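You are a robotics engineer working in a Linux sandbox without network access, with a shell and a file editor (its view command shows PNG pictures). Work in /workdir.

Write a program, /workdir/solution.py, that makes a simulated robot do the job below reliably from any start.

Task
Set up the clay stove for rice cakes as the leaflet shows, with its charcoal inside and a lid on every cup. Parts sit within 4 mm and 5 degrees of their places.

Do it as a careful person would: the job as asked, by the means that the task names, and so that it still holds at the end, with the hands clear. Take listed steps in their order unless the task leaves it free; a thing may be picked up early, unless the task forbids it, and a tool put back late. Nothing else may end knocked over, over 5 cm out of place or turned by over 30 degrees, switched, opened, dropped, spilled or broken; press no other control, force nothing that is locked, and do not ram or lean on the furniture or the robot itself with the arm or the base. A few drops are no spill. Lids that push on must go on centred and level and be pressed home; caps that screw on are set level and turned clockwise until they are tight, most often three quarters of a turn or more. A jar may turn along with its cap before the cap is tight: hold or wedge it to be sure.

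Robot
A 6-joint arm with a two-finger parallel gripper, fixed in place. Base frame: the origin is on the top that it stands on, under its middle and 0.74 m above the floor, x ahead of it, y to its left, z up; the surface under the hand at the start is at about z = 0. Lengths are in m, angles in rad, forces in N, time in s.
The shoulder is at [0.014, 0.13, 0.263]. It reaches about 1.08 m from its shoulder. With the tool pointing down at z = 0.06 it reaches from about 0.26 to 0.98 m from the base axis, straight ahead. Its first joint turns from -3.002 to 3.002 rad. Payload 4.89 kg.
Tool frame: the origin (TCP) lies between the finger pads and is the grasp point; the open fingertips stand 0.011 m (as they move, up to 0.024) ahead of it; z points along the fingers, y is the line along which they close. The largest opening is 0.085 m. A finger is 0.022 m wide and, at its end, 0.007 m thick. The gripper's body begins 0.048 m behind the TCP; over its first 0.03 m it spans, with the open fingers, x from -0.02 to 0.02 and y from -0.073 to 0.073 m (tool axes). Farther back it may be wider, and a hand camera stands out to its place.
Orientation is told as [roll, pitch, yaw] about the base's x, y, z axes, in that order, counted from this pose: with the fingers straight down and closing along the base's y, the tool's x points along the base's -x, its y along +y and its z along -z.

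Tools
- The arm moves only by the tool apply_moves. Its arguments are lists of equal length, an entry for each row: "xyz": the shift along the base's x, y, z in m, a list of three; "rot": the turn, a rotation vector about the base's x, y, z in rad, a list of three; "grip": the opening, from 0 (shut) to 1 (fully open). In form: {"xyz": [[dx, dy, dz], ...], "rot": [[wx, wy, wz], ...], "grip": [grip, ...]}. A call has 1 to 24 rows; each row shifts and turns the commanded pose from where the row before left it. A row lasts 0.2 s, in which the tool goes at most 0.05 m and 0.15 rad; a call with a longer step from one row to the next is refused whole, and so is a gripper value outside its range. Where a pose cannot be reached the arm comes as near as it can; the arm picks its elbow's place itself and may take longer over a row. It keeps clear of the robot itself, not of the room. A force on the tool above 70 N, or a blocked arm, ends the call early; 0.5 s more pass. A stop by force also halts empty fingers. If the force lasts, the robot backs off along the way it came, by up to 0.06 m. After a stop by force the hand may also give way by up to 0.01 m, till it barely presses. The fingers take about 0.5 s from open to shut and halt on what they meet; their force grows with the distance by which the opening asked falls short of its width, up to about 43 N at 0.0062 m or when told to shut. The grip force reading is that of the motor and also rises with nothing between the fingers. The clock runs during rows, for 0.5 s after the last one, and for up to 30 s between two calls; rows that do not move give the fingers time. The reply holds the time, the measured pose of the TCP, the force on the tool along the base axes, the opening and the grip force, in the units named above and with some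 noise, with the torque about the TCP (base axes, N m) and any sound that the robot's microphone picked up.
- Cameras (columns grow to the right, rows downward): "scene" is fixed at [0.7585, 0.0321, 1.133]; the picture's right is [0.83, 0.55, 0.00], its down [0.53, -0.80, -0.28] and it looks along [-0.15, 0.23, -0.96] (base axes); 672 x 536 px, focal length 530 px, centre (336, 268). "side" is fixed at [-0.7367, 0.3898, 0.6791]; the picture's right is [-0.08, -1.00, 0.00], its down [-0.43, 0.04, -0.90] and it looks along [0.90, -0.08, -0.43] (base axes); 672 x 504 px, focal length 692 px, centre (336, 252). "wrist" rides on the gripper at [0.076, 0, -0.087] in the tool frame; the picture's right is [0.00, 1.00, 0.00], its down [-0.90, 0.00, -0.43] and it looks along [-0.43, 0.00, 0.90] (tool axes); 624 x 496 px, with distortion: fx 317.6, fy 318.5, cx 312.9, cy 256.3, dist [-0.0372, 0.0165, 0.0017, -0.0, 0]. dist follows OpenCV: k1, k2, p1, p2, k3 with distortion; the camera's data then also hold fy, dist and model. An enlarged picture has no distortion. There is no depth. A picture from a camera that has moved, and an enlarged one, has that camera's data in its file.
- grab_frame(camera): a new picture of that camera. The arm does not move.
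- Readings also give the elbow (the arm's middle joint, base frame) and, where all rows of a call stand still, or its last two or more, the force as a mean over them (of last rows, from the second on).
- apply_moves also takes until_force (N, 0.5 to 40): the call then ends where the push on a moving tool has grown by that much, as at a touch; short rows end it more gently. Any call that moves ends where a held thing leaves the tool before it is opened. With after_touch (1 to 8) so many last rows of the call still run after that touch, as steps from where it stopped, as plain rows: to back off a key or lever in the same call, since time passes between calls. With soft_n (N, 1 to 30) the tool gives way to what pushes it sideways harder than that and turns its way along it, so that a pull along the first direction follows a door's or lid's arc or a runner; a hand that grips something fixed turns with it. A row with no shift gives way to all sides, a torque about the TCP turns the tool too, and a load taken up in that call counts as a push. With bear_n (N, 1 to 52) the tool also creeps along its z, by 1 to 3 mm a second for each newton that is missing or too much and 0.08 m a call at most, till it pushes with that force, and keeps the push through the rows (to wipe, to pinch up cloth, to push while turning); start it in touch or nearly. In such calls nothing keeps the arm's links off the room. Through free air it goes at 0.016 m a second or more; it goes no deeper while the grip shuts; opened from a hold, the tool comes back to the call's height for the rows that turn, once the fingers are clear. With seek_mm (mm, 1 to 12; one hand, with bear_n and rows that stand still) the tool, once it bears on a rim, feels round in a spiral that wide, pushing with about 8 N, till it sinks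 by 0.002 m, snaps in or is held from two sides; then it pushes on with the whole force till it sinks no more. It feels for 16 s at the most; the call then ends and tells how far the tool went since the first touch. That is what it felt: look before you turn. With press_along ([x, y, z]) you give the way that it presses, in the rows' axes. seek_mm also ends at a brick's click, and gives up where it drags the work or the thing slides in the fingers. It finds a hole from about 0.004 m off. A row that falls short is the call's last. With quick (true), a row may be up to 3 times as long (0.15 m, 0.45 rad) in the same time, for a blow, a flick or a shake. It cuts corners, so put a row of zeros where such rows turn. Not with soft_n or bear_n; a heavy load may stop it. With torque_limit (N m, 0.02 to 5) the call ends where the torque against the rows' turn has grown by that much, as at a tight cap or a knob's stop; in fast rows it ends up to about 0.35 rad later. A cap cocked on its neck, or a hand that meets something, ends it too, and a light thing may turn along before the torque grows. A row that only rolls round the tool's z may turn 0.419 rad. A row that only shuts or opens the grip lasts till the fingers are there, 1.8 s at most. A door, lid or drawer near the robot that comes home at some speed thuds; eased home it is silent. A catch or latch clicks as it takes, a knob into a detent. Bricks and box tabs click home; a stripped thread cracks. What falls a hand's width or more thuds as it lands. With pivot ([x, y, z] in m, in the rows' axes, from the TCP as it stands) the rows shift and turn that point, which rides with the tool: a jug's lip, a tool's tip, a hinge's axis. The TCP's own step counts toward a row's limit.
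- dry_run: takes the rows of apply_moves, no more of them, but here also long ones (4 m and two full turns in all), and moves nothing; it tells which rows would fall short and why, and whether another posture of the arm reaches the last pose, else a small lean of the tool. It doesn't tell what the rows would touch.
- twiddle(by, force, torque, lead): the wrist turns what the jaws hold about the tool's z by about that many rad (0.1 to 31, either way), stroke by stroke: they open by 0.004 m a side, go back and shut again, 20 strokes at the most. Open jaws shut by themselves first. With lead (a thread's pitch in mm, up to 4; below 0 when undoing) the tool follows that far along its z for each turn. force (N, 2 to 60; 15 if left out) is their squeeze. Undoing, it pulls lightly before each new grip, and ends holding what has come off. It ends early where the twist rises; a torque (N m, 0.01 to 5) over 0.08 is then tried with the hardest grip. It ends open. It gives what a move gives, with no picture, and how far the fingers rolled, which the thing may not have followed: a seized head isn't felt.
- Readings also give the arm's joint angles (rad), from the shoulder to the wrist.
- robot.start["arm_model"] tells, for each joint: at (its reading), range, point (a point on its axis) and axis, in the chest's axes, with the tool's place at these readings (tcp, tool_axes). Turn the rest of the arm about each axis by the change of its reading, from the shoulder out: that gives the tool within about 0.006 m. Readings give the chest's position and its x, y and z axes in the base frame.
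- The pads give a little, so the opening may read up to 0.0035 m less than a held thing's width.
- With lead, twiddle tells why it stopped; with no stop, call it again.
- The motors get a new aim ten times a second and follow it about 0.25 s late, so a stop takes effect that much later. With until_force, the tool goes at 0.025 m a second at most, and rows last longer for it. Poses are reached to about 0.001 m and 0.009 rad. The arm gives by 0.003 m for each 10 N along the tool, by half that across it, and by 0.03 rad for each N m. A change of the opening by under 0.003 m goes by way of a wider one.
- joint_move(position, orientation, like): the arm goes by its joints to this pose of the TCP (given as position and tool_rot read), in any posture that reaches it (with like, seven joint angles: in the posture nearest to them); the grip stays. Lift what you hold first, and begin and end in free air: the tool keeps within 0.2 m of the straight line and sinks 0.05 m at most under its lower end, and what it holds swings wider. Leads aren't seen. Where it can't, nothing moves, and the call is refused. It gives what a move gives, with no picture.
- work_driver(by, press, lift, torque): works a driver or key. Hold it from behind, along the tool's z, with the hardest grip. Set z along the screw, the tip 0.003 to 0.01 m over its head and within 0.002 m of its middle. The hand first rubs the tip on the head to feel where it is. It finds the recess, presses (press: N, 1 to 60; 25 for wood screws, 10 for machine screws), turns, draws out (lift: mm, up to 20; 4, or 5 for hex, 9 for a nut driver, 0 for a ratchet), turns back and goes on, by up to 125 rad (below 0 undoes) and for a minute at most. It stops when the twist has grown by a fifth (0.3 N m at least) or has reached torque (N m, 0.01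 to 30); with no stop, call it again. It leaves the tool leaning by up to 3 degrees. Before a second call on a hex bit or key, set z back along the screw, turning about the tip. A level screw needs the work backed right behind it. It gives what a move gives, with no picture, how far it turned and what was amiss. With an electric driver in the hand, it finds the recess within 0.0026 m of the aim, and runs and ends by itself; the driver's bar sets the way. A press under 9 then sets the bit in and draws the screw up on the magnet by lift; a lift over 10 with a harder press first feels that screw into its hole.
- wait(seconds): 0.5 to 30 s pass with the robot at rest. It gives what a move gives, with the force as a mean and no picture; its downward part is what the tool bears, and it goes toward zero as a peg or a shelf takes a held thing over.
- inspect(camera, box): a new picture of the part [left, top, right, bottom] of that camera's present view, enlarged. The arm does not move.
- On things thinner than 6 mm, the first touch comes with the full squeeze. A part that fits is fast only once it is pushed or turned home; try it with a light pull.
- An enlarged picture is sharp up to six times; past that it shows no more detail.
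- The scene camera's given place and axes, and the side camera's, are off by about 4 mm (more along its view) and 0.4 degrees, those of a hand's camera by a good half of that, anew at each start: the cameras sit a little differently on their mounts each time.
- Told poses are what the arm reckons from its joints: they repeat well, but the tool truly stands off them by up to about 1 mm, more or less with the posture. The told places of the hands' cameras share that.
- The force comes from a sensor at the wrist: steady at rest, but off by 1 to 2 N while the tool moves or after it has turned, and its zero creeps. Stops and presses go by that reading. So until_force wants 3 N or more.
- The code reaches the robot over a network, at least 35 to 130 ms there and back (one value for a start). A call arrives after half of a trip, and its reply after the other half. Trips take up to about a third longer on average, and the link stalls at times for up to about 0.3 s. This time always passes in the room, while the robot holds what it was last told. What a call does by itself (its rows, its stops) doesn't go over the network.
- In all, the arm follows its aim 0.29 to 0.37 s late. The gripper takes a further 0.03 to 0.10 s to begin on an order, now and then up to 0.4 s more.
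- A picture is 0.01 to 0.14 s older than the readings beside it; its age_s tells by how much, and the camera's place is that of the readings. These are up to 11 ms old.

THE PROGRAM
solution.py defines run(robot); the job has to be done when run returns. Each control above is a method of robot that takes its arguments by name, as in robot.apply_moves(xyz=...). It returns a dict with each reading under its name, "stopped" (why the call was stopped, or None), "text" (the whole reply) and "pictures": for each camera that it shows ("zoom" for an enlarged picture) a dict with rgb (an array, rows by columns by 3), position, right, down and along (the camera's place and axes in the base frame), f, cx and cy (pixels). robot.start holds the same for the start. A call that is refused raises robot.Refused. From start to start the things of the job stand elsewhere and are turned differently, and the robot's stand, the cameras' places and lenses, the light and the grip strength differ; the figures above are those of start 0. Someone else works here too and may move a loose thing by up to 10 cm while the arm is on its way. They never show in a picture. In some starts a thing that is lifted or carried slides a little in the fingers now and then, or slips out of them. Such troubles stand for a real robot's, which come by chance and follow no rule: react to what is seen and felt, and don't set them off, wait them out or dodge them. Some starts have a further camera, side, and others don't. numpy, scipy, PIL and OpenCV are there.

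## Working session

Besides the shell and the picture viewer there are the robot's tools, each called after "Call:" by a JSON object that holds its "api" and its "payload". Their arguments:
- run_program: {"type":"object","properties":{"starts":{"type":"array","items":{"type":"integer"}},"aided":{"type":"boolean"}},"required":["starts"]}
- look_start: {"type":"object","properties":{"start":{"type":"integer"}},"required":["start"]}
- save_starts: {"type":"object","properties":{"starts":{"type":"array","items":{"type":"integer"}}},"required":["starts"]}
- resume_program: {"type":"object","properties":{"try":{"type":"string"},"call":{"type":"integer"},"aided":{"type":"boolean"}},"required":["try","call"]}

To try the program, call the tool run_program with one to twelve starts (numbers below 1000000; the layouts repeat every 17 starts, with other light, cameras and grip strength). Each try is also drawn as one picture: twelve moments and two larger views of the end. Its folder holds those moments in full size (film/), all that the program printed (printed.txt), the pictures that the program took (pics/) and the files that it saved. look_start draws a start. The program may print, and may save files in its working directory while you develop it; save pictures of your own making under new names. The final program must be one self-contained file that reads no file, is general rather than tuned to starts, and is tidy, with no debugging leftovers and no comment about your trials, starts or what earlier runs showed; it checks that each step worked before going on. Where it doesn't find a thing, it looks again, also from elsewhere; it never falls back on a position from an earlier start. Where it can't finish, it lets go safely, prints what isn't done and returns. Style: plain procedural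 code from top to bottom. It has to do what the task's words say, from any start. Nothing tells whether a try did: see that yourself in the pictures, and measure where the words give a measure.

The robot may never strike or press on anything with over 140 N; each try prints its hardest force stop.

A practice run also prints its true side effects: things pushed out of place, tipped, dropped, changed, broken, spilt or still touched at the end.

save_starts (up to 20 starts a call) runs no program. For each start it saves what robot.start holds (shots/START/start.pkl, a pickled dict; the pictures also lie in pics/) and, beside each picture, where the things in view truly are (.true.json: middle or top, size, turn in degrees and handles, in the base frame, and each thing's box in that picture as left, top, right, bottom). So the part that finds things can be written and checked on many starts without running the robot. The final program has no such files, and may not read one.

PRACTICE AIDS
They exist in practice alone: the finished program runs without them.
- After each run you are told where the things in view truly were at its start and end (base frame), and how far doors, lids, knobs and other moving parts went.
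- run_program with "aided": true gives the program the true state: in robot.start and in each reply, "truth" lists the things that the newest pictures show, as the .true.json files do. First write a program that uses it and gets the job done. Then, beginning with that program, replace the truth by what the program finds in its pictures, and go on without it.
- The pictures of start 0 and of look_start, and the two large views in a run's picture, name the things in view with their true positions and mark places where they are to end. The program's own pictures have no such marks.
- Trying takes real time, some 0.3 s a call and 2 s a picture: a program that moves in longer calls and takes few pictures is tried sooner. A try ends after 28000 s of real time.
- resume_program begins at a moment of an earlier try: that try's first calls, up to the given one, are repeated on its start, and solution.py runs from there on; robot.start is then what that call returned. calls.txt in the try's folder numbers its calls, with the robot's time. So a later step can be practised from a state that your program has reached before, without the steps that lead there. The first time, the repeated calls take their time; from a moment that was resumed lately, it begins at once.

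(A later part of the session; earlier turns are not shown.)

```bash
cd /workdir/dev; cat src/20_seeing.py
```

```text
# ---------------------------------------------------------------- pictures

def told_camera(picture):
    u, _, v = np.linalg.svd(np.column_stack([picture["right"], picture["down"], picture["along"]]))
    pose = frame(picture["position"])
    pose[:3, :3] = u @ v
    return pose


def make_view(picture, camera, hand=None, gap=0.0):
    """A picture with its lens, its camera's pose and, for the wrist camera, the hand's pose."""
    return Record(rgb=np.asarray(picture["rgb"], np.float32), camera=camera, hand=hand, gap=gap,
                  focal=np.array([picture["f"], picture.get("fy", picture["f"])]),
                  centre=np.array([picture["cx"], picture["cy"]]) - 0.5,
                  dist=np.array(picture.get("dist", np.zeros(5)), float), edges=None, colours=None)


def project(view, points):
    local = (np.asarray(points) - view.camera[:3, 3]) @ view.camera[:3, :3]
    flat = np.clip(local[..., :2] / np.maximum(local[..., 2:], 1e-6), -3, 3)
    if view.dist.any():
        k1, k2, p1, p2, k3 = view.dist
        x, y = flat[..., 0], flat[..., 1]
        r = x * x + y * y
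        scale = 1 + r * (k1 + r * (k2 + r * k3))
        flat = np.stack([x * scale + 2 * p1 * x * y + p2 * (r + 2 * x * x),
                         y * scale + 2 * p2 * x * y + p1 * (r + 2 * y * y)], -1)
    return flat * view.focal + view.centre


def fingertip(gap):
    """How far the fingertips stand ahead of the TCP at this opening."""
    return np.sqrt(0.057 ** 2 - (gap / 2 - 0.006) ** 2) - 0.0325


def in_sight(view, points):
    """Which points lie within the picture and not behind the fingers."""
    pixels = project(view, points)
    seen = ((pixels > 3) & (pixels < np.array(view.rgb.shape[1::-1]) - 4)).all(-1)
    if view.hand is not None:
        eye, local = (carried(inverse(view.hand), p) for p in (view.camera[:3, 3], points))
        for face, back, thick, flare in ((11, 1, 8, 0), (7, 5, 12.5, 0.8), (0, 1, 8, 0.5), (-11, 1, 8, 0.8)):
            share = (eye[0] - face * MM) / np.maximum(eye[0] - local[..., 0], 1e-6)
            _, y, z = np.moveaxis(eye + share[..., None] * (local - eye), -1, 0)
            out, behind = abs(y) - view.gap / 2, fingertip(view.gap) - back * MM - z
            finger = (behind > 0) & (out > -MM) & (out < thick * MM + flare * behind)
            seen &= ~((share < 1) & (finger | (z < -0.045)))
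    return seen


def sample(image, pixels):
    pixels = pixels.astype(np.float32)
    return cv2.remap(image, pixels[..., 0], pixels[..., 1], cv2.INTER_LINEAR, borderMode=cv2.BORDER_REPLICATE)


# ---------------------------------------------------------------- measuring by edges

def edge_maps(view):
    """The smoothed picture and, for eight directions, each pixel's distance to such an edge."""
    if view.edges is None:
        smooth = cv2.GaussianBlur(view.rgb, (0, 0), 1.1)
        level = cv2.GaussianBlur(view.rgb.mean(2), (0, 0), 3.0) + 15
        dx, dy = (cv2.Sobel(smooth, cv2.CV_32F, *way, scale=125) / level[..., None] for way in ((1, 0), (0, 1)))
        channel = (dx * dx + dy * dy).argmax(2)[..., None]
        dx, dy = (np.take_along_axis(d, channel, 2)[..., 0] for d in (dx, dy))
        faint = max(9.0, 3 * float(np.median(np.hypot(dx, dy))))
        found = cv2.Canny((10 * dx).astype(np.int16), (10 * dy).astype(np.int16),
                          10 * faint, 20 * faint, L2gradient=True) > 0
        way = np.arctan2(dy, dx)
        maps = [cv2.distanceTransform((~found | (abs(wrapped(way - k * np.pi / 8, np.pi)) > 0.42)).astype(np.uint8),
                                      cv2.DIST_L2, 3) for k in range(8)]
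        view.edges = Record(smooth=smooth, level=level, faint=faint / 1000, distance=np.minimum(maps, 99))
    return view.edges


def outline(view, shape, pose):
    """The shape's edge points that the view shows, in its own frame, and their normals in the picture."""
    rows = posed(shape, pose)
    points, along, one, other = (rows[:, k:k + 3] for k in (0, 3, 6, 9))
    sight = unit(view.camera[:3, 3] - points)
    first, second = (one * sight).sum(1) > 0.03, (other * sight).sum(1) > 0.03
    side = unit(np.cross(along, sight))
    side *= np.sign((side * (one + other)).sum(1))[:, None]
    points = points + rows[:, 12:13] * np.where((first != second)[:, None], side, unit(one + other))
    shown = ((first != second) | (first & second & (rows[:, 13] > 0))) & in_sight(view, points)
    points, along = points[shown], along[shown]
    way = unit(project(view, points + 1e-4 * along) - project(view, points))
    return carried(inverse(pose), points), way[:, ::-1] * [1, -1]


def edge_distances(view, points, normals):
    distance = edge_maps(view).distance
    ways = np.round(np.arctan2(normals[:, 1], normals[:, 0]) * 8 / np.pi).astype(int) % 8
    pixels = np.clip(np.round(project(view, points)).astype(int), 0, np.array(distance.shape[:0:-1]) - 1)
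    return distance[ways, pixels[..., 1], pixels[..., 0]]


def support(views, shape, pose):
    """The share of the shape's visible edges that the pictures bear out."""
    outlines = [(view, *outline(view, shape, pose)) for view in views]
    distances = np.concatenate([edge_distances(view, carried(pose, points), normals)
                                for view, points, normals in outlines])
    return float((distances < 2.1).sum() / max(len(distances), 40 * len(views)))


def likeness(views, shape, poses, blur, count):
    """A rough score for each of many like poses, from that many edge points and within the blur."""
    scores = np.zeros(len(poses))
    for view in views:
        points, normals = outline(view, shape, poses[0])
        if len(points) >= 20:
            few = slice(None, None, 1 + len(points) // count)
            places = points[few] @ poses[:, :3, :3].transpose(0, 2, 1) + poses[:, None, :3, 3]
            pixels = max(1.5, blur * view.focal[0] / np.linalg.norm(poses[0, :3, 3] - view.camera[:3, 3]))
            scores += (1 / (1 + (edge_distances(view, places, normals[few]) / pixels) ** 2)).mean(1)
    return scores / len(views)


def nearest_edges(view, shape, pose, reach):
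    """Pairs the shape's edge points with the picture's edges, to a fraction of a pixel."""
    points, normals = outline(view, shape, pose)
    if len(points) == 0:
        return points, normals, normals
    maps, pixels = edge_maps(view), project(view, carried(pose, points))
    steps = np.arange(-reach - 1, reach + 1.1)
    track = pixels[:, None] + normals[:, None] * steps[:, None]
    aside = (normals[:, ::-1] * [1, -1])[:, None]
    colours = sum(sample(maps.smooth, track + k * aside) for k in (-1.5, 0, 1.5)) / 3
    slope = np.linalg.norm(np.gradient(colours, axis=1), axis=2) / sample(maps.level, pixels[:, None])
    before, here, after = slope[:, :-2], slope[:, 1:-1], slope[:, 2:]
    worth = ((here >= before) & (here > after) & (here > maps.faint)) * np.sqrt(here)
    worth = worth * np.exp(-2 * (steps[1:-1] / reach) ** 2)
    best = np.arange(len(points)), worth.argmax(1)
    bend = np.minimum(before[best] - 2 * here[best] + after[best], -1e-9)
    offsets = steps[1:-1][best[1]] + 0.5 * (before[best] - after[best]) / bend
    found = worth[best] > 0
    return points[found], normals[found], (pixels + normals * offsets[:, None])[found]


def misses(view, pose, pairs):
    points, normals, pixels = pairs
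    return ((project(view, carried(pose, points)) - pixels) * normals).sum(1)


def fit(views, shape, guess, spans, axes=None):
    """The pose near the guess that best matches the pictures' edges, and its support.

    The spans tell how far it may shift along and turn about the axes (the guess's own by default).
    """
    axes = guess if axes is None else axes
    spans, inner = np.array(spans, float), inverse(axes) @ guess
    extent = max(spans[:3].max(), np.linalg.norm(shape[:, :2], axis=1).mean() * spans[3:].max())
    dice = np.random.default_rng(0)

    def pose_at(share):
        return axes @ nudge(share * spans) @ inner

    def searched(blur):
        trials = np.vstack([np.zeros(6), dice.uniform(-1, 1, (1200, 6))])
        for scatter in (0.15, 0.07, 0.03, 0.015, 0.0):
            steps = np.tile(np.eye(4), (len(trials), 1, 1))
            steps[:, :3, :3] = Rotation.from_rotvec(trials[:, 3:] * spans[3:]).as_matrix()
            steps[:, :3, 3] = trials[:, :3] * spans[:3]
            scores = likeness(views, shape, axes @ steps @ inner, blur, 260 // len(views))
            best = trials[np.argsort(0.005 * (trials ** 2).sum(1) - scores)[:15]]
            trials = np.vstack([best, np.repeat(best, 35, 0) + scatter * dice.normal(size=(525, 6))])
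            blur /= 1.8
        return trials[0]

    def all_misses(share, pairs):
        pose = pose_at(share)
        return np.concatenate([misses(view, pose, found) for view, found in zip(views, pairs)] + [0.5 * share])

    def polished(share, reaches):
        for reach in reaches:
            pairs = [nearest_edges(view, shape, pose_at(share), reach) for view in views]
            share = least_squares(all_misses, share, args=(pairs,), loss="cauchy", f_scale=0.25 * reach, max_nfev=15).x
        return pose_at(share), support(views, shape, pose_at(share))

    found = [polished(np.zeros(6), (10, 5, 3, 2))]
    for fineness in (10, 4, 7):
        found.append(polished(searched(extent / fineness), (4, 3, 2)))
        if best_of(found)[1] > 0.75:
            break
    return best_of(found)


def best_of(fits):
    return max(fits, key=lambda found: found[1])


def spans_of(sideways, up=0.0, tilt=0.0, yaw=0.0):
    """Spans for fit, from mm and degrees."""
    return sideways * MM, sideways * MM, up * MM, tilt * DEG, tilt * DEG, yaw * DEG


def fits_anyhow(views, part, spot, reach):
    """Fits of the part lying in any way, within reach of a spot on the surface under it."""
    kind, dice = KINDS[part.kind], np.random.default_rng(0)
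    turns = [frame(yaw=yaw * DEG, roll=roll * DEG) for roll in (0, 90, 180) for yaw in range(0, 360, 10)]
    turns += [nudge(np.append(np.zeros(3), turn)) for turn in Rotation.from_quat(dice.normal(size=(700, 4))).as_rotvec()]
    size, rated = max(kind.radius, kind.height / 2) * MM, []
    for turn in turns:
        rest = frame(spot - np.append(middle_of(part, turn)[:2], points_of(part, turn)[:, 2].min())) @ turn
        poses = np.tile(rest, (300, 1, 1))
        poses[1:, :2, 3] += dice.uniform(-reach, reach, (299, 2))
        poses[150:, 2, 3] += dice.uniform(0, 0.025, 150)
        poses = poses[np.argsort(-likeness(views, kind.shape, poses, size / 6, 45))[:4]].repeat(30, 0)
        poses[1:, :3, 3] += dice.normal(size=(119, 3)) * reach / 12
        scores = likeness(views, kind.shape, poses, size / 12, 90)
        rated.append((scores.max(), poses[scores.argmax()]))
    spans = spans_of(0.25 * size / MM, 0.25 * size / MM, 15, 15 if kind.ways else 0)
    return [fit(views, kind.shape, pose, spans, pose @ frame((0, 0, kind.height * MM / 2)))
            for _, pose in sorted(rated, key=lambda option: -option[0])[:14]]


# ---------------------------------------------------------------- finding by colour

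CELL = 0.003
GRID = np.stack(np.meshgrid(np.arange(-0.45, 1.25, CELL), np.arange(-0.85, 0.95, CELL)), -1)


def colour_masks(rig, view):
    """Which pixels have each material's colour. Colours are taken relative to the green table top."""
    if view.colours is None:
        red, green, blue = np.moveaxis(np.log(cv2.GaussianBlur(view.rgb, (0, 0), 0.8) + 6), 2, 0)
        tones = np.stack([red - green, green - blue, green], -1)
        greenish = (red - green < -0.04) & (green - blue > 0.04) & (green > np.log(50))
        on_wrist = view.hand is not None
        if greenish.mean() > 0.03:
            rig.table_tone[on_wrist] = np.median(tones[greenish], 0)
        warm, yellow, light = np.moveaxis(tones - rig.table_tone[on_wrist], 2, 0)
        plain = (warm > 0.13) & (warm < 0.42) & (yellow < 0.14)
        masks = dict(table=(abs(warm) < 0.13) & (yellow > -0.18) & (light > -1.5),
                     clay=(warm > 0.6) & (light > -1.15),
                     brown=(warm > 0.45) & (light < -0.95),
                     tan=(warm > 0.3) & (warm < 0.62) & (yellow > 0.14) & (light > -0.95),
                     black=(warm > 0.1) & (warm < 0.47) & (yellow < 0.28) & (light < -0.9),
                     grey=plain & (light > -0.9) & (light < 0.05),
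                     paper=plain & (light > -0.45))
        view.colours = {name: mask.astype(np.float32) for name, mask in masks.items()}
    return view.colours


def laid_flat(rig, view, height):
    """The colour masks laid on the grid at this height, and which cells the view shows."""
    points = np.dstack([GRID, np.full(GRID.shape[:2], height)])
    pixels, shown = project(view, points), in_sight(view, points).astype(np.float32)
    return {name: sample(mask, pixels) * shown for name, mask in colour_masks(rig, view).items()}, shown


def ring_mean(image, inner, outer):
    reach = int(outer * MM / CELL) + 1
    radii = np.hypot(*np.mgrid[-reach:reach + 1, -reach:reach + 1]) * CELL / MM
    kernel = ((radii >= inner) & (radii <= outer)).astype(np.float32)
    return cv2.filter2D(image, -1, kernel / kernel.sum())


def sightings(rig, view, kind, floor=0.0):
    """Where the view shows a part of this kind standing on that floor: (score, xy), the best first."""
    look = LOOKS[kind]
    masks, shown = laid_flat(rig, view, floor + look.height * MM)
    around = masks["table"] if floor == 0 else shown - masks[look.colour]
    score = ring_mean(0.7 * around + 0.3 * (shown - masks[look.colour]), *look.around)
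    for zone in look.zones:
        score *= ring_mean(masks[look.colour], *zone)
    if look.middle:
        score *= ring_mean(sum(masks[name] for name in look.middle[0]), *look.middle[1]).clip(0, 1)
    score = cv2.GaussianBlur(score, (0, 0), 1.0)
    found = []
    while score.max() > 0.3:
        cell = np.unravel_index(score.argmax(), score.shape)
        found.append((float(score[cell]), GRID[cell]))
        cv2.circle(score, (int(cell[1]), int(cell[0])), int(1.3 * look.around[0] * MM / CELL), 0, -1)
    return found


# How each kind looks from above, in mm: rings of its colour at a height, and the ring of table around it.
LOOKS = {
    "stove": Record(colour="clay", height=125, zones=[(98, 113)], around=(120, 135),
                    middle=(("clay", "brown"), (0, 95))),
    "plate": Record(colour="clay", height=10, zones=[(30, 42), (102, 113)], around=(121, 133),
                    middle=(("table",), (0, 19))),
    "grate": Record(colour="grey", height=10, zones=[(31, 41), (55, 63)], around=(71, 83), middle=None),
    "charcoal": Record(colour="black", height=25, zones=[(0, 20)], around=(34, 46), middle=None),
    "cup": Record(colour="brown", height=19, zones=[(0, 27)], around=(34, 43), middle=None),
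    "lid": Record(colour="tan", height=9, zones=[(0, 20), (20, 27)], around=(33, 41), middle=None),
    "door": Record(colour="tan", height=22, zones=[(0, 18)], around=(50, 62), middle=None),
}
```

```bash
cd /workdir/dev; cat src/30_moving.py
```

```text
# ---------------------------------------------------------------- the robot and its wrist camera

OPEN = 0.085
LOOK_BACK = 0.055
STAND = Record(low=np.array([-0.15, -0.21]), high=np.array([0.16, 0.135]), bottom=0.04, top=0.105)


def hand_of(reading):
    return frame(reading["position"], *reading["tool_rot"][::-1]) @ FINGERS_DOWN


def make_rig(robot):
    """All that the program keeps track of."""
    start = robot.start
    joints = np.array(start["arm_model"]["point"]) + start["chest position"]
    hand = hand_of(start)
    table_tone = np.array([-0.18, 0.24, 4.85])
    return Record(robot=robot, reading=start, aim=hand, opening=OPEN, shoulder=joints[0],
                  mount=inverse(hand) @ told_camera(start["pictures"]["wrist"]), told_offset=np.zeros(3),
                  mount_error=np.zeros(6), camera_stops=[], table_tone={True: table_tone, False: table_tone},
                  table=None, leaflet=None, stove=None, mouth=None, holder=None, parts=[],
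                  load=None, held=None, grip=None)


def wrist_view(rig, picture):
    camera = frame(-rig.told_offset) @ told_camera(picture)
    return make_view(picture, camera @ nudge(rig.mount_error), camera @ inverse(rig.mount),
                     rig.reading["finger_gap"])


def look(rig):
    picture = rig.robot.grab_frame(camera="wrist")["pictures"]["wrist"]
    rig.camera_stops.append((hand_of(rig.reading), told_camera(picture)))
    return wrist_view(rig, picture)


def enlarged(rig, point, radius):
    """An enlarged wrist picture of what lies within the radius of the point."""
    whole = make_view(rig.robot.start["pictures"]["wrist"], hand_of(rig.reading) @ rig.mount)
    size = np.array(whole.rgb.shape[1::-1])
    depth = max(carried(inverse(whole.camera), point)[2], 0.05)
    half = np.minimum(radius * whole.focal[0] / depth * size / size[1], size / 2)
    middle = np.clip(project(whole, point), half, size - half)
    box = [int(v) for v in np.append(middle - half, middle + half)]
    picture = rig.robot.inspect(camera="wrist", box=box)["pictures"]["zoom"]
    rig.camera_stops.append((hand_of(rig.reading), told_camera(picture)))
    return picture


def look_at(rig, point, radius):
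    return wrist_view(rig, enlarged(rig, point, radius))


# ---------------------------------------------------------------- keeping clear

def bearing(rig, point):
    """The point's distance from the arm's first axis, and its direction."""
    x, y = np.asarray(point)[:2] - rig.shoulder[:2]
    return np.hypot(x, y), np.arctan2(y, x)


def hand_angles(rig, hand):
    """The hand's yaw, within half a turn of the arm's direction, its pitch and its roll."""
    yaw, pitch, roll = Rotation.from_matrix((hand @ FINGERS_DOWN)[:3, :3]).as_euler("ZYX")
    direction = bearing(rig, hand[:3, 3])[1]
    return np.array([direction + wrapped(yaw - direction), pitch, roll])


def hand_balls(hand, gap):
    """The fingers (the first 32), links, body and camera as balls: rows of x, y, z and radius."""
    half, tip = gap / 2 / MM, fingertip(gap) / MM
    quarter = [(x, half + y, tip - back, 0) for x in (0, 11) for y, back in ((0, 0), (7.5, 0), (14, 8), (14, 30))]
    quarter += [(14, half + 2, tip - 36, 0), (14, half + 31, tip - 39, 0), (20, half + 16, tip - 60, 0),
                (20, 0, -48, 0), (14, half / 2 + 52, -62, 0), (14, 68, -85, 0), (52, 20, -72, 0), (52, 20, -115, 0)]
    balls = [(a * x, b * y, z, r) for x, y, z, r in quarter for a in (-1, 1) for b in (-1, 1)]
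    balls += [(x, y, z, 0) for x, z in ((86, -75), (96, -96), (63, -88)) for y in (-14, 14)]
    balls += [(0, 0, z, 42) for z in (-120, -160, -200)]
    balls = np.array(balls) * MM
    return np.column_stack([carried(hand, balls[:, :3]), balls[:, 3]])


def arm_balls(rig, hand):
    """The wrist and forearm as balls, the wrist's four first, and whether the arm reaches this pose with ease."""
    wrist = carried(hand, (0, 0, -0.242))
    distance, direction = bearing(rig, wrist)
    swing = direction - np.arcsin(min(0.134 / distance, 1))
    across = np.array([-np.sin(swing), np.cos(swing), 0])
    knuckle = wrist - 0.1 * unit(np.cross(hand[:3, 2], across))
    end = knuckle - 0.134 * across
    stretch = np.linalg.norm(end - rig.shoulder)
    along = (end - rig.shoulder) / stretch
    bend = np.arccos(min((0.425 ** 2 + stretch ** 2 - 0.392 ** 2) / (2 * 0.425 * stretch), 1))
    elbow = rig.shoulder + 0.425 * (np.cos(bend) * along + np.sin(bend) * np.cross(along, across))
    joints = [(*p, 0.06) for p in (wrist, knuckle, (knuckle + end) / 2, end, elbow)]
    easy = distance > 0.29 and stretch < 0.804 and abs(wrapped(hand_angles(rig, hand)[0] - swing)) < 2.6
    return np.array(joints + [(*p, 0.045) for p in np.linspace(elbow, end, 9)]), easy


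def obstacles(rig, but=None):
    """What stands on the table, as upright tubes: rows of x, y, inner and outer radius, bottom and top."""
    tubes = []

    def add(pose, x, y, *sizes):
        tubes.append((*carried(pose, (x * MM, y * MM, 0))[:2], *np.array(sizes) * MM))

    if rig.stove is not None:
        for bottom, top in pairwise((0, 25, 50, 62, 71, 80, 89, 98, 107, 116, 125)):
            add(rig.stove, 0, 0, max(68, 40 + 0.48 * bottom) * (top > 50), 85 + 0.25 * top, bottom, top)
        for x, y in circle_of(5, 110, 90 * DEG):
            add(rig.stove, x, y, 0, 8, 110, 140)
        for x, y in product((-32, -11, 11, 32), (-98, -118, -138)):
            add(rig.stove, x, y, 0, 13.5, 0, 52)
    if rig.holder is not None:
        for x in (-26, 0, 26):
            add(rig.holder, x, 0, 0, 24, 0, 8)
            add(rig.holder, x, 0, 0, 15, 0, 20)
    for part in rig.parts:
        if part is not but and part is not rig.load:
            points = points_of(part)
            upper = (KINDS[part.kind].shape[:, 2] > 0.015) & (part.kind in ("lid", "grate"))
            for group in (group for group in (points[upper], points[~upper]) if len(group)):
                middle = (group.min(0) + group.max(0))[:2] / 2
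                radius = np.linalg.norm(group[:, :2] - middle, axis=1).max()
                tubes.append((*middle, 0, radius, points[:, 2].min(), group[:, 2].max()))
    return np.array(tubes).reshape(-1, 6)


def stove_leeway(rig, tubes):
    """The obstacles with one more, over all of the places to which someone may have moved the stove."""
    if rig.stove is None:
        return tubes
    return np.vstack([tubes, [*rig.stove[:2, 3], 0, 0.216, 0, tubes[:, 5].max()]])


def surroundings(rig, balls, tubes):
    """For each ball and each obstacle: how far beside it the ball is, and how far above its top."""
    distance = np.linalg.norm(balls[:, None, :2] - tubes[:, :2], axis=2)
    beside = [np.maximum(distance - tubes[:, 3], tubes[:, 2] - distance),
              np.maximum(STAND.low - balls[:, :2], balls[:, :2] - STAND.high).max(1)]
    above = [balls[:, 2:3] - tubes[:, 5], balls[:, 2] - STAND.top]
    if rig.leaflet is not None:
        x, y, z = carried(inverse(rig.leaflet), balls[:, :3]).T
        beside.append(np.maximum(abs(x) - 0.213, -y))
        above.append(z - np.clip(1.7 * y + balls[:, 3], 0, 0.26))
    return np.column_stack(beside) - balls[:, 3:], np.column_stack(above) - balls[:, 3:]


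def clearance(rig, balls, tubes, from_above=True):
    """The least room around the balls. Unless they come from above, the room under overhangs counts too."""
    room = np.maximum(*surroundings(rig, balls, tubes))
    if not from_above:
        bottoms = np.append(tubes[:, 4], [STAND.bottom, -1])[:room.shape[1]]
        room = np.maximum(room, bottoms - balls[:, 2:3] - balls[:, 3:])
    return room.min()


def cheapest(options):
    return sorted(options, key=lambda option: option[0])


def as_balls(points):
    return np.column_stack([points, np.zeros(len(points))])


def safe_height(rig, hand, tubes):
    """The lowest height of the TCP at which the wrist, the hand and its load pass over everything here."""
    balls = np.vstack([hand_balls(hand, max(rig.opening, rig.reading["finger_gap"])), arm_balls(rig, hand)[0][:4]])
    if rig.load:
        points = points_of(rig.load, hand @ rig.held)
        points[:, 2] = points[:, 2].min()
        balls = np.vstack([balls, as_balls(points[::4])])
    beside, above = surroundings(rig, balls, tubes)
    loose = max([KINDS[part.kind].height * MM for part in rig.parts if not part.placed and part is not rig.load],
                default=0)
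    return hand[2, 3] + 0.016 - min(above[beside < 0.02].min(initial=1), (balls[:, 2] - balls[:, 3]).min() - loose)


# ---------------------------------------------------------------- moving

def send(rig, poses, **options):
    """Moves through the poses, a row for each. Tells why the arm stopped early, if it did."""
    for first in range(0, len(poses), 24):
        batch = [rig.aim] + poses[first:first + 24]
        rows = list(zip(batch, batch[1:]))
        rig.reading = rig.robot.apply_moves(xyz=[(b[:3, 3] - a[:3, 3]).tolist() for a, b in rows],
                                            rot=[turn_between(a, b).tolist() for a, b in rows],
                                            grip=[float(rig.opening / OPEN)] * len(rows), **options)
        hand, rig.aim = hand_of(rig.reading), batch[-1].copy()
        if rig.reading["stopped"] or np.linalg.norm(hand[:3, 3] - rig.aim[:3, 3]) > 0.008:
            rig.aim = hand
            return rig.reading["stopped"] or "the arm fell short"
    return None


def eased(rig, course, length, angle):
    """Rows along course(share), starting and ending gently."""
    count = int(np.ceil(1.5 * max(length / (0.036 if rig.load else 0.046), angle / 0.135))) + 1
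    shares = np.arange(1, count + 1) / count
    return [course(share) for share in shares * shares * (3 - 2 * shares)]


def straight(rig, start, goal):
    shift, turn = goal[:3, 3] - start[:3, 3], turn_between(start, goal)

    def course(share):
        pose = nudge(np.append(start[:3, 3] + share * shift, share * turn))
        pose[:3, :3] = pose[:3, :3] @ start[:3, :3]
        return pose

    return eased(rig, course, np.linalg.norm(shift), np.linalg.norm(turn))


def run_legs(rig, legs):
    """Moves through free air, in as few calls as end between legs."""
    batches = [[]]
    for leg in legs:
        if batches[-1] and len(batches[-1]) + len(leg) > 24:
            batches.append([])
        batches[-1] += leg
    for batch in batches:
        reason = send(rig, batch)
        if reason:
            raise Trouble(reason)
    hand = hand_of(rig.reading)
    drift = nudge(0.3 * np.append(hand[:3, 3] - rig.aim[:3, 3], turn_between(rig.aim, hand)))
    rig.aim[:3, 3] += drift[:3, 3]
    rig.aim[:3, :3] = drift[:3, :3] @ rig.aim[:3, :3]


def move(rig, *goals):
    run_legs(rig, [straight(rig, a, b) for a, b in zip((rig.aim,) + goals, goals)])


def travel(rig, goal, opening=None):
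    """Goes up, round the base and over whatever may be in the way, and gently down to the goal."""
    if opening is not None:
        rig.opening = opening
    ends = np.array([[*bearing(rig, hand[:3, 3]), hand[2, 3], *hand_angles(rig, hand)] for hand in (rig.aim, goal)])

    def pose_at(share, height=None):
        distance, direction, z, *angles = ends[0] + share * (ends[1] - ends[0])
        x, y = rig.shoulder[:2] + distance * np.array([np.cos(direction), np.sin(direction)])
        return frame((x, y, z if height is None else height), *angles) @ FINGERS_DOWN

    shares, tubes = np.linspace(0, 1, 41), stove_leeway(rig, obstacles(rig))
    heights = np.array([max(safe_height(rig, pose_at(s), tubes), pose_at(s)[2, 3]) for s in shares])
    stride = 2 * apart(rig.aim, goal) * abs(shares[:, None] - shares)
    heights = (heights - stride).max(1)
    for _ in range(300):
        heights[1:-1] = np.maximum(heights[1:-1], (heights[:-2] + heights[2:]) / 2)
    poses = [pose_at(s, z) for s, z in zip(shares, heights)]
    efforts = np.cumsum([0] + [max(np.linalg.norm(b[:3, 3] - a[:3, 3]), np.linalg.norm(turn_between(a, b)) / 2.9,
                                   1e-9) for a, b in zip(poses, poses[1:])])

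    def course(share):
        share = np.interp(share * efforts[-1], efforts, shares)
        return pose_at(share, np.interp(share, shares, heights))

    legs = [eased(rig, course, efforts[-1], 0)]
    if heights[0] > ends[0, 2] + MM:
        legs.insert(0, straight(rig, rig.aim, poses[0]))
    run_legs(rig, legs)
    if heights[-1] > ends[1, 2] + 0.1 * MM and feel(rig, goal, 6):
        raise Trouble("the hand met something on its way down")


def feel(rig, goal, force, slow=0.0):
    """Goes gently in a line to the goal, the last stretch slowly, or till it touches. Tells if it touched."""
    start, shift = rig.aim, goal[:3, 3] - rig.aim[:3, 3]
    length = np.linalg.norm(shift)
    brisk = max(length - slow, 0)
    steps = np.append(np.linspace(0, brisk, 1 + int(np.ceil(brisk / 0.005)))[1:],
                      np.linspace(brisk, length, 1 + int(np.ceil((length - brisk) / 0.0012)))[1:])
    touched = send(rig, [frame(step * unit(shift)) @ start for step in steps], until_force=force) is not None
    if rig.load and not holding(rig):
        raise Trouble(f"the {rig.load.kind} has slipped out")
    rig.aim = frame(unit(shift) * (unit(shift) @ (rig.aim - start)[:3, 3])) @ start
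    return touched


def holding(rig):
    return abs(rig.reading["finger_gap"] + MM - rig.grip.width) < 0.0045


def set_fingers(rig, opening):
    rig.opening = opening
    send(rig, [rig.aim] * 2)
    return rig.reading["finger_gap"]


def in_reach(rig, *hands):
    """Asks the robot whether it gets to these poses, one after another, coming from free air."""
    distance, direction = bearing(rig, hands[0][:3, 3])
    shift = np.clip(distance, 0.4, 0.7) - distance
    near = frame((shift * np.cos(direction), shift * np.sin(direction), 0.08)) @ hands[0]
    distance, direction = np.mean([bearing(rig, hand[:3, 3]) for hand in (rig.aim, near)], 0)
    x, y = rig.shoulder[:2] + np.clip(distance, 0.45, 0.65) * np.array([np.cos(direction), np.sin(direction)])
    midway = frame((x, y, 0.25), *(hand_angles(rig, rig.aim) + hand_angles(rig, near)) / 2) @ FINGERS_DOWN
    poses = [rig.aim, midway, near, *hands]
    rows = list(zip(poses, poses[1:]))
    return "would fall short" not in rig.robot.dry_run(
        xyz=[(b[:3, 3] - a[:3, 3]).tolist() for a, b in rows], rot=[turn_between(a, b).tolist() for a, b in rows],
        grip=[float(rig.opening / OPEN)] * len(rows))["text"]


def choose(rig, options, gap, before, but=None):
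    """Of (cost, hand) options, the cheapest that keeps clear and is in reach, coming from before(hand)."""
    tubes, rated = obstacles(rig, but), []
    for cost, hand in cheapest(options):
        if len(rated) >= 30 and cost > cheapest(rated)[29][0]:
            break
        balls = hand_balls(hand, gap)
        room = clearance(rig, balls, tubes, from_above=False)
        if min(room, balls[:, 2].min()) < MM:
            continue
        way = [before(hand), hand, backed(hand, LOOK_BACK), raised(hand, 0.06)]
        arms, easy = zip(*[arm_balls(rig, pose) for pose in way])
        bulk = np.vstack([balls[32:], arms[1]])
        room = min(room, (bulk[:, 2] - bulk[:, 3]).min(),
                   clearance(rig, hand_balls((hand + way[0]) / 2, gap), tubes, from_above=False),
                   clearance(rig, np.vstack([hand_balls(way[0], gap), arms[1]]), tubes))
        if room > MM and all(easy):
            rated.append((cost + (max(0, 0.014 - room) / 0.007) ** 2, way))
    for _, way in cheapest(rated)[:30]:
        if in_reach(rig, *way):
            return way[1]
    raise Trouble("no clear pose of the hand is in reach")


def hiding(rig, hand, point, tubes):
    """A cost for how near to an obstacle the wrist camera's line of sight to the point runs."""
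    sight = point + np.outer(np.arange(0.07, 0.2, 0.01), unit((hand @ rig.mount)[:3, 3] - point))
    return 200 * max(0, 0.02 - clearance(rig, as_balls(sight), tubes, from_above=False))


def hover(rig, point, height, turn=0.0):
    """Brings the wrist camera to look at the point past the stove, with the TCP about that high above it.

    The turn is that of the hand from the arm's direction.
    """
    yaw, tubes, options = bearing(rig, point)[1] + turn, obstacles(rig), []
    for extra, lean, rise in product(range(-180, 180, 30), (0, 12, -12, 24, -24, 36, -36), (0, 0.08, 0.16)):
        hand = frame(point, yaw + extra * DEG, lean * DEG) @ frame((0.01, 0, height + rise)) @ FINGERS_DOWN
        options.append((abs(extra) / 60 + abs(lean) / 20 + 12 * rise + hiding(rig, hand, point, tubes), hand))
    travel(rig, choose(rig, options, OPEN, lambda hand: hand), OPEN)
```

```bash
cd /workdir/dev; cat src/40_finding.py
```

```text
# ---------------------------------------------------------------- finding the things

COUNTS = {"stove": 1, "plate": 1, "grate": 1, "cup": 6, "lid": 6, "charcoal": 1, "door": 1}
HOLDER_FLOOR = 0.008


def find_table(rig):
    picture = rig.robot.start["pictures"]["scene"]
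    green = laid_flat(rig, make_view(picture, told_camera(picture)), 0)[0]["table"] > 0.5
    green = cv2.morphologyEx(green.astype(np.uint8), cv2.MORPH_OPEN, np.ones((9, 9), np.uint8))
    if not green.any():
        raise Trouble("the table top is not to be seen")
    rig.table = cv2.convexHull(GRID[green > 0].astype(np.float32))


def inside_table(rig, xy):
    return cv2.pointPolygonTest(rig.table, (float(xy[0]), float(xy[1])), True)


def sweep(rig, stagger=0.0):
    """Yields wrist views from high above all of the table that the arm reaches."""
    for distance, step, lean in ((0.36, 32, 12), (0.53, -21, 0), (0.72, 19, 0)):
        for direction in (np.arange(-6, 7) + stagger) * step * DEG:
            xy = rig.shoulder[:2] + distance * np.array([np.cos(direction), np.sin(direction)])
            if abs(direction) < 2.4 and inside_table(rig, xy) > 0.1:
                travel(rig, frame((*xy, 0.34), direction, lean * DEG) @ FINGERS_DOWN, OPEN)
                yield look(rig)


def list_things(rig, views):
    """The best sightings of each kind in all the views, as many as the set has."""
    found, taken = {}, []
    for kind, count in COUNTS.items():
        found[kind] = []
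        seen = [sighting for view in views for sighting in sightings(rig, view, kind)]
        for score, xy in sorted(seen, key=lambda sighting: -sighting[0]):
            if score > 0.4 and len(found[kind]) < count and all(np.linalg.norm(xy - at) > r for at, r in taken):
                found[kind].append(xy)
                taken.append((xy, (LOOKS[kind].around[0] + 10) * MM))
    return found


def mouth_yaw(rig, views, xy):
    """The stove's yaw, roughly: where its mouth is, the lines of sight that pass its body meet clay."""
    mouth = np.array([(x, y, z) for x in (-34, -17, 0, 17, 34) for y in (-128, -142) for z in (15, 48)]) * MM
    yaws = np.arange(-180, 180) * DEG
    points = np.array([carried(frame((*xy, 0), yaw), mouth) for yaw in yaws])
    clay, shown = np.zeros(len(yaws)), np.zeros(len(yaws))
    for view in views:
        masks, free = colour_masks(rig, view), in_sight(view, points)
        sight = view.camera[:3, 3] - points
        for height, radius in ((0, 0.09), (0.06, 0.105), (0.125, 0.12)):
            crossing = points + sight * (height - points[..., 2:]) / sight[..., 2:]
            free &= np.linalg.norm(crossing[..., :2] - xy, axis=-1) > radius
        clay += (sample(np.maximum(masks["clay"], masks["brown"]), project(view, points)) * free).sum(1)
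        shown += free.sum(1)
    return yaws[(clay / (shown + len(mouth))).argmax()]


def find_leaflet(rig, views):
    """The middle of the leaflet's lower edge, with y pointing to its back; None if it is not seen."""
    layers = [laid_flat(rig, view, 0)[0] for view in views]
    green = np.max([layer["table"] for layer in layers], 0) > 0.5
    covered = (np.max([layer["paper"] for layer in layers], 0) > 0.5) & ~green
    table = cv2.fillConvexPoly(np.zeros(green.shape, np.uint8), ((rig.table - GRID[0, 0]) / CELL).astype(np.int32), 1)
    covered = covered * cv2.erode(table, np.ones((21, 21), np.uint8))
    count, labels, stats, _ = cv2.connectedComponentsWithStats(
        cv2.morphologyEx(covered, cv2.MORPH_CLOSE, np.ones((3, 3), np.uint8)))
    if count < 2 or stats[1:, 4].max() * CELL ** 2 < 0.02:
        return None
    cells = GRID[labels == 1 + stats[1:, 4].argmax()]
    corners = cv2.boxPoints(cv2.minAreaRect(cells.astype(np.float32))).astype(float)
    along = unit(max(np.diff(corners[:3], axis=0), key=np.linalg.norm))
    back = np.array([-along[1], along[0]])
    if back @ (cells.mean(0) - rig.stove[:2, 3]) < 0:
        along, back = -along, -back
    front = (cells @ back).min()
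    ends = np.percentile(cells[cells @ back < front + 0.025] @ along, (1, 99))
    return frame((*(ends.mean() * along + front * back), 0), np.arctan2(along[1], along[0]))


def survey(rig):
    """Looks over the table, from other places again if something is missing."""
    find_table(rig)
    move(rig, raised(rig.aim, max(0.0, 0.34 - rig.aim[2, 3])))
    views = []
    for stagger in (0.3, 0.8, 0.05):
        views += list(sweep(rig, stagger))
        found = list_things(rig, views)
        if all(len(found[kind]) == count for kind, count in COUNTS.items()):
            break
    if not found["stove"] or not found["plate"]:
        raise Trouble("the stove or the cup plate is not to be found")
    rig.stove = frame((*found["stove"][0], 0), mouth_yaw(rig, views, found["stove"][0]))
    rig.leaflet = find_leaflet(rig, views)
    rig.parts = [Record(kind=kind, pose=frame((*xy, HOLDER_FLOOR if kind == "door" else 0)), measured=False,
                        in_holder=kind == "door", placed=False, seat=None, tries=0)
                 for kind in KINDS for xy in found[kind]]


def fallen_parts(rig):
    return [part for part in rig.parts if not part.placed and not standing(part)]


def update_places(rig, view):
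    """Follows standing parts that the view shows somewhere else than they were."""
    for kind in KINDS:
        loose = [part for part in rig.parts if part.kind == kind and standing(part) and part is not rig.load]
        if not loose:
            continue
        seen = sightings(rig, view, kind)
        near = 0.025 if kind in ("door", "charcoal") else 0.012
        missing = [part for part in loose if all(np.linalg.norm(xy - part.pose[:2, 3]) > near for _, xy in seen)]
        for score, xy in seen:
            known = [middle_of(part)[:2] for part in rig.parts if not any(part is other for other in missing)]
            if rig.holder is not None and not loose[0].in_holder:
                known.append(rig.holder[:2, 3])
            nearby = [part for part in missing if np.linalg.norm(xy - part.pose[:2, 3]) < 0.15]
            if nearby and score > 0.5 and all(np.linalg.norm(xy - other) > 0.035 for other in known):
                moved = min(nearby, key=lambda part: np.linalg.norm(xy - part.pose[:2, 3])
                            - 0.1 * in_sight(view, middle_of(part)))
                moved.pose, moved.measured = frame((*xy, moved.pose[2, 3])), False
                missing = [part for part in missing if part is not moved]


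def measure(rig, part):
    """Fits the resting part in a close view. Tells whether it is there."""
    kind = KINDS[part.kind]
    views = [look_at(rig, middle_of(part), size_of(part) + 0.02)]
    shape = DOOR_IN_HOLDER if part.in_holder else kind.shape
    if standing(part):
        guesses = [part.pose]
        if kind.ways and not part.measured:
            count = int(np.ceil(12 / kind.ways))
            guesses = [part.pose @ frame(yaw=k * TURN / kind.ways / count) for k in range(count)]
        spans = spans_of(14, 2, 0, 16 if kind.ways else 0)
        pose, backing = best_of([fit(views, shape, guess, spans) for guess in guesses])
        backing *= abs(pose[2, 3] - part.pose[2, 3]) < (0.003 if rig.mount_error.any() else 0.015)
        pose = level(pose, part.pose[2, 3])
    else:
        pose, backing = fit(views, shape, part.pose, spans_of(3, 3, 5, 5 if kind.ways else 0))
    part.measured = backing > (0.6 if standing(part) else 0.5)
    if part.measured:
        part.pose = pose
        if part.in_holder:
            rig.holder = pose
    return part.measured


def look_height(part):
    return max(0.075, 1.75 * size_of(part))


def examine(rig, part, spot, reach):
    """Looks at a spot from three sides. Tells whether the part lies there, in whatever way."""
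    kind, views = KINDS[part.kind], []
    middle = spot + 0.4 * size_of(part) * UP
    for turn in (-1.3, 0, 1.3):
        hover(rig, middle, look_height(part) + reach, turn)
        views.append(look_at(rig, middle, size_of(part) + reach + 0.01))
    others = [middle_of(other) for other in rig.parts if other is not part and other.kind == part.kind]
    fits = [(pose, backing) for pose, backing in fits_anyhow(views, part, spot, reach)
            if backing > 0.55 and points_of(part, pose)[:, 2].min() > -0.003
            and all(np.linalg.norm(middle_of(part, pose) - other) > 0.008 for other in others)]
    if not fits:
        return False
    pose = best_of(fits)[0]
    if kind.reversible and pose[2, 2] < 0:
        pose = flipped(part, pose)
    if tilt_of(pose) < 2.5 * DEG and pose[2, 3] < 0.002:
        pose = level(pose, 0)
    part.pose, part.measured, part.in_holder = pose, True, False
    return True


def stove_floor(rig):
    """The height at which something comes to rest in or on the stove."""
    return max([points_of(part)[:, 2].min() + 0.008 for part in rig.parts
                if part.placed and part.kind in ("grate", "plate")], default=0.048)


def likely_spots(rig, part):
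    """Yields spots where a lost part may lie, each with its reach: near its last place, then everywhere."""
    last, size = middle_of(part), size_of(part)

    def views():
        for turn in (0, 1.5, -1.5):
            hover(rig, last * [1, 1, 0], 0.32, turn)
            yield look(rig)

    def shown_in(view):
        update_places(rig, view)
        spots = []
        for floor in (0, stove_floor(rig), STAND.top):
            for score, xy in sightings(rig, view, part.kind, floor):
                spot, out = np.append(xy, floor), np.linalg.norm(xy - rig.stove[:2, 3])
                on_stand = ((xy > STAND.low) & (xy < STAND.high)).all()
                borne = {0: out > 0.09 and inside_table(rig, xy) > -0.03, STAND.top: on_stand}.get(floor, out < 0.125)
                known = any(np.linalg.norm((middle_of(other) - spot) * [1, 1, 0.2]) < 0.013
                            for other in rig.parts if other is not part and other.kind == part.kind)
                if borne and not known:
                    spots.append((np.linalg.norm(xy - last[:2]) - 0.4 * score, spot))
        return [(spot, max(0.03, 0.4 * size)) for _, spot in cheapest(spots)]

    for view in views():
        yield from shown_in(view)[:3]
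    if np.linalg.norm(last[:2] - rig.stove[:2, 3]) < 0.18 + size:
        yield np.append(rig.stove[:2, 3], 0.12 if part.kind == "plate" else stove_floor(rig)), 0.07
    yield last * [1, 1, 0], 0.07
    for view in sweep(rig, 0.3):
        yield from shown_in(view)


def search(rig, part):
    """Looks for a part that is not where or how it was thought to be."""
    tried = []
    for spot, reach in likely_spots(rig, part):
        if all(np.linalg.norm(spot - other) + reach > wide + 0.015 for other, wide in tried):
            tried.append((spot, reach))
            if bearing(rig, spot)[0] < 1.05 and examine(rig, part, spot, reach):
                return
    raise Trouble(f"the {part.kind} is not to be found")


def locate(rig, part):
    """Goes over the part and measures it."""
    for _ in range(2):
        aimed = part.pose
        hover(rig, middle_of(part), look_height(part))
        update_places(rig, look(rig))
        if apart(aimed, part.pose) < 0.04:
            break
    if not measure(rig, part):
        search(rig, part)


def calibrate(rig):
    """Finds how the wrist camera sits on the hand, from views of the cup plate from several sides."""
    plate = next(part for part in rig.parts if part.kind == "plate")
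    for _ in range(3):
        locate(rig, plate)
        middle, pictures = plate.pose[:3, 3], []
        for turn, ahead, height in ((-1.5, 0.03, 0.1), (-0.4, 0.04, 0.24), (0.6, -0.03, 0.09), (1.6, 0.02, 0.17)):
            hand = frame(middle, bearing(rig, middle)[1] + turn) @ frame((ahead, 0, height)) @ FINGERS_DOWN
            travel(rig, raised(hand, max(0, safe_height(rig, hand, obstacles(rig)) - height)))
            pictures.append(enlarged(rig, middle, 0.125))
        hands, cameras = (np.array(poses) for poses in zip(*rig.camera_stops))
        terms = np.vstack([np.hstack([hand[:3, :3], np.eye(3)[:, :2]]) for hand in hands])
        solved = np.linalg.lstsq(terms, (cameras - hands)[:, :3, 3].ravel(), rcond=None)[0]
        turn = Rotation.from_matrix(hands[:, :3, :3].transpose(0, 2, 1) @ cameras[:, :3, :3]).mean()
        rig.mount, rig.told_offset = nudge(np.append(solved[:3], turn.as_rotvec())), np.append(solved[3:], 0)
        rig.mount_error = np.zeros(6)
        views = [wrist_view(rig, picture) for picture in pictures]
        poses = [fit([view], PLATE, plate.pose, spans_of(10, 8, 1.5, 2))[0] for view in views]
        pairs = [nearest_edges(view, PLATE, pose, 2) for view, pose in zip(views, poses)]

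        def all_misses(values):
            for view in views:
                view.camera = view.hand @ rig.mount @ nudge(values[:6])
            pose = plate.pose @ frame((*values[6:8], 0), values[8])
            return np.concatenate([misses(view, pose, found) for view, found in zip(views, pairs)] + [100 * values])

        values = least_squares(all_misses, np.zeros(9), x_scale=MM).x
        values = least_squares(all_misses, values, loss="cauchy", f_scale=0.5, x_scale=MM).x
        all_misses(values)
        pose = plate.pose @ frame((*values[6:8], 0), values[8])
        if min(support([view], PLATE, pose) for view in views) > 0.7:
            rig.mount_error, plate.pose = values[:6], pose
            return
    raise Trouble("the wrist camera's views do not agree")


def find_stove(rig):
    """Finds the stove anew, from all round its last place."""
    views = []
    for xy in rig.stove[:2, 3] + circle_of(4, 0.13, 45 * DEG):
        hover(rig, np.append(xy, 0.125), 0.24)
        views.append(look(rig))
    seen = [sighting for view in views for sighting in sightings(rig, view, "stove")]
    if seen:
        xy = max(seen, key=lambda sighting: sighting[0])[1]
        rig.stove = frame((*xy, 0), mouth_yaw(rig, views, xy))


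def measure_top(rig):
    """Fits the stove's rim, or the cup plate on it, from two sides. Tells whether it is there."""
    top, views = carried(rig.stove, (0, 0, 0.125)), []
    for turn in (-0.9, 0.9):
        hover(rig, top, 0.17, turn)
        views.append(look_at(rig, top, 0.145))
    pose, backing = best_of([fit(views, shape, rig.stove @ frame(yaw=yaw * DEG), spans_of(16, 1, 0, 8))
                             for shape in (STOVE_RIM, STOVE_COVERED) for yaw in (0, -14, 14, -28, 28)])
    if backing < 0.5 or abs(pose[2, 3]) > 0.003:
        return False
    rig.stove = level(pose, 0)
    return True


def facing_mouth(rig, point):
    """The turn of a hand over this point with which its camera faces the stove's mouth."""
    return wrapped(yaw_of(rig.stove) + 90 * DEG - bearing(rig, point)[1])


def measure_mouth(rig):
    """Fits the stove's mouth from where the hand will bring the door. Tells whether its place is known."""
    slot, front = carried(rig.stove, [(0, -0.134, 0.052), (0, -0.16, 0.052)])
    hover(rig, front, 0.098, facing_mouth(rig, front))
    pose, backing = fit([look_at(rig, slot, 0.055)], STOVE_MOUTH, rig.stove, spans_of(4, yaw=2),
                        frame(slot, yaw_of(rig.stove)))
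    if backing > 0.55:
        rig.mouth = pose
        return True
    hidden = any(np.linalg.norm(middle_of(part) - slot) < size_of(part) + 0.05 for part in fallen_parts(rig))
    return hidden and apart(rig.mouth, rig.stove) < 0.004


def measure_stove(rig):
    """Measures the stove. If it has been moved, what is on it has gone along."""
    last = rig.stove
    for _ in range(3):
        if measure_top(rig):
            last = rig.stove
            for part in rig.parts:
                if part.placed and shifted(part, rig.stove @ part.seat) > 0.003:
                    part.pose = rig.stove @ part.seat
            if measure_mouth(rig):
                return
        find_stove(rig)
    rig.stove = last
    raise Trouble("the stove is not to be made out")
```

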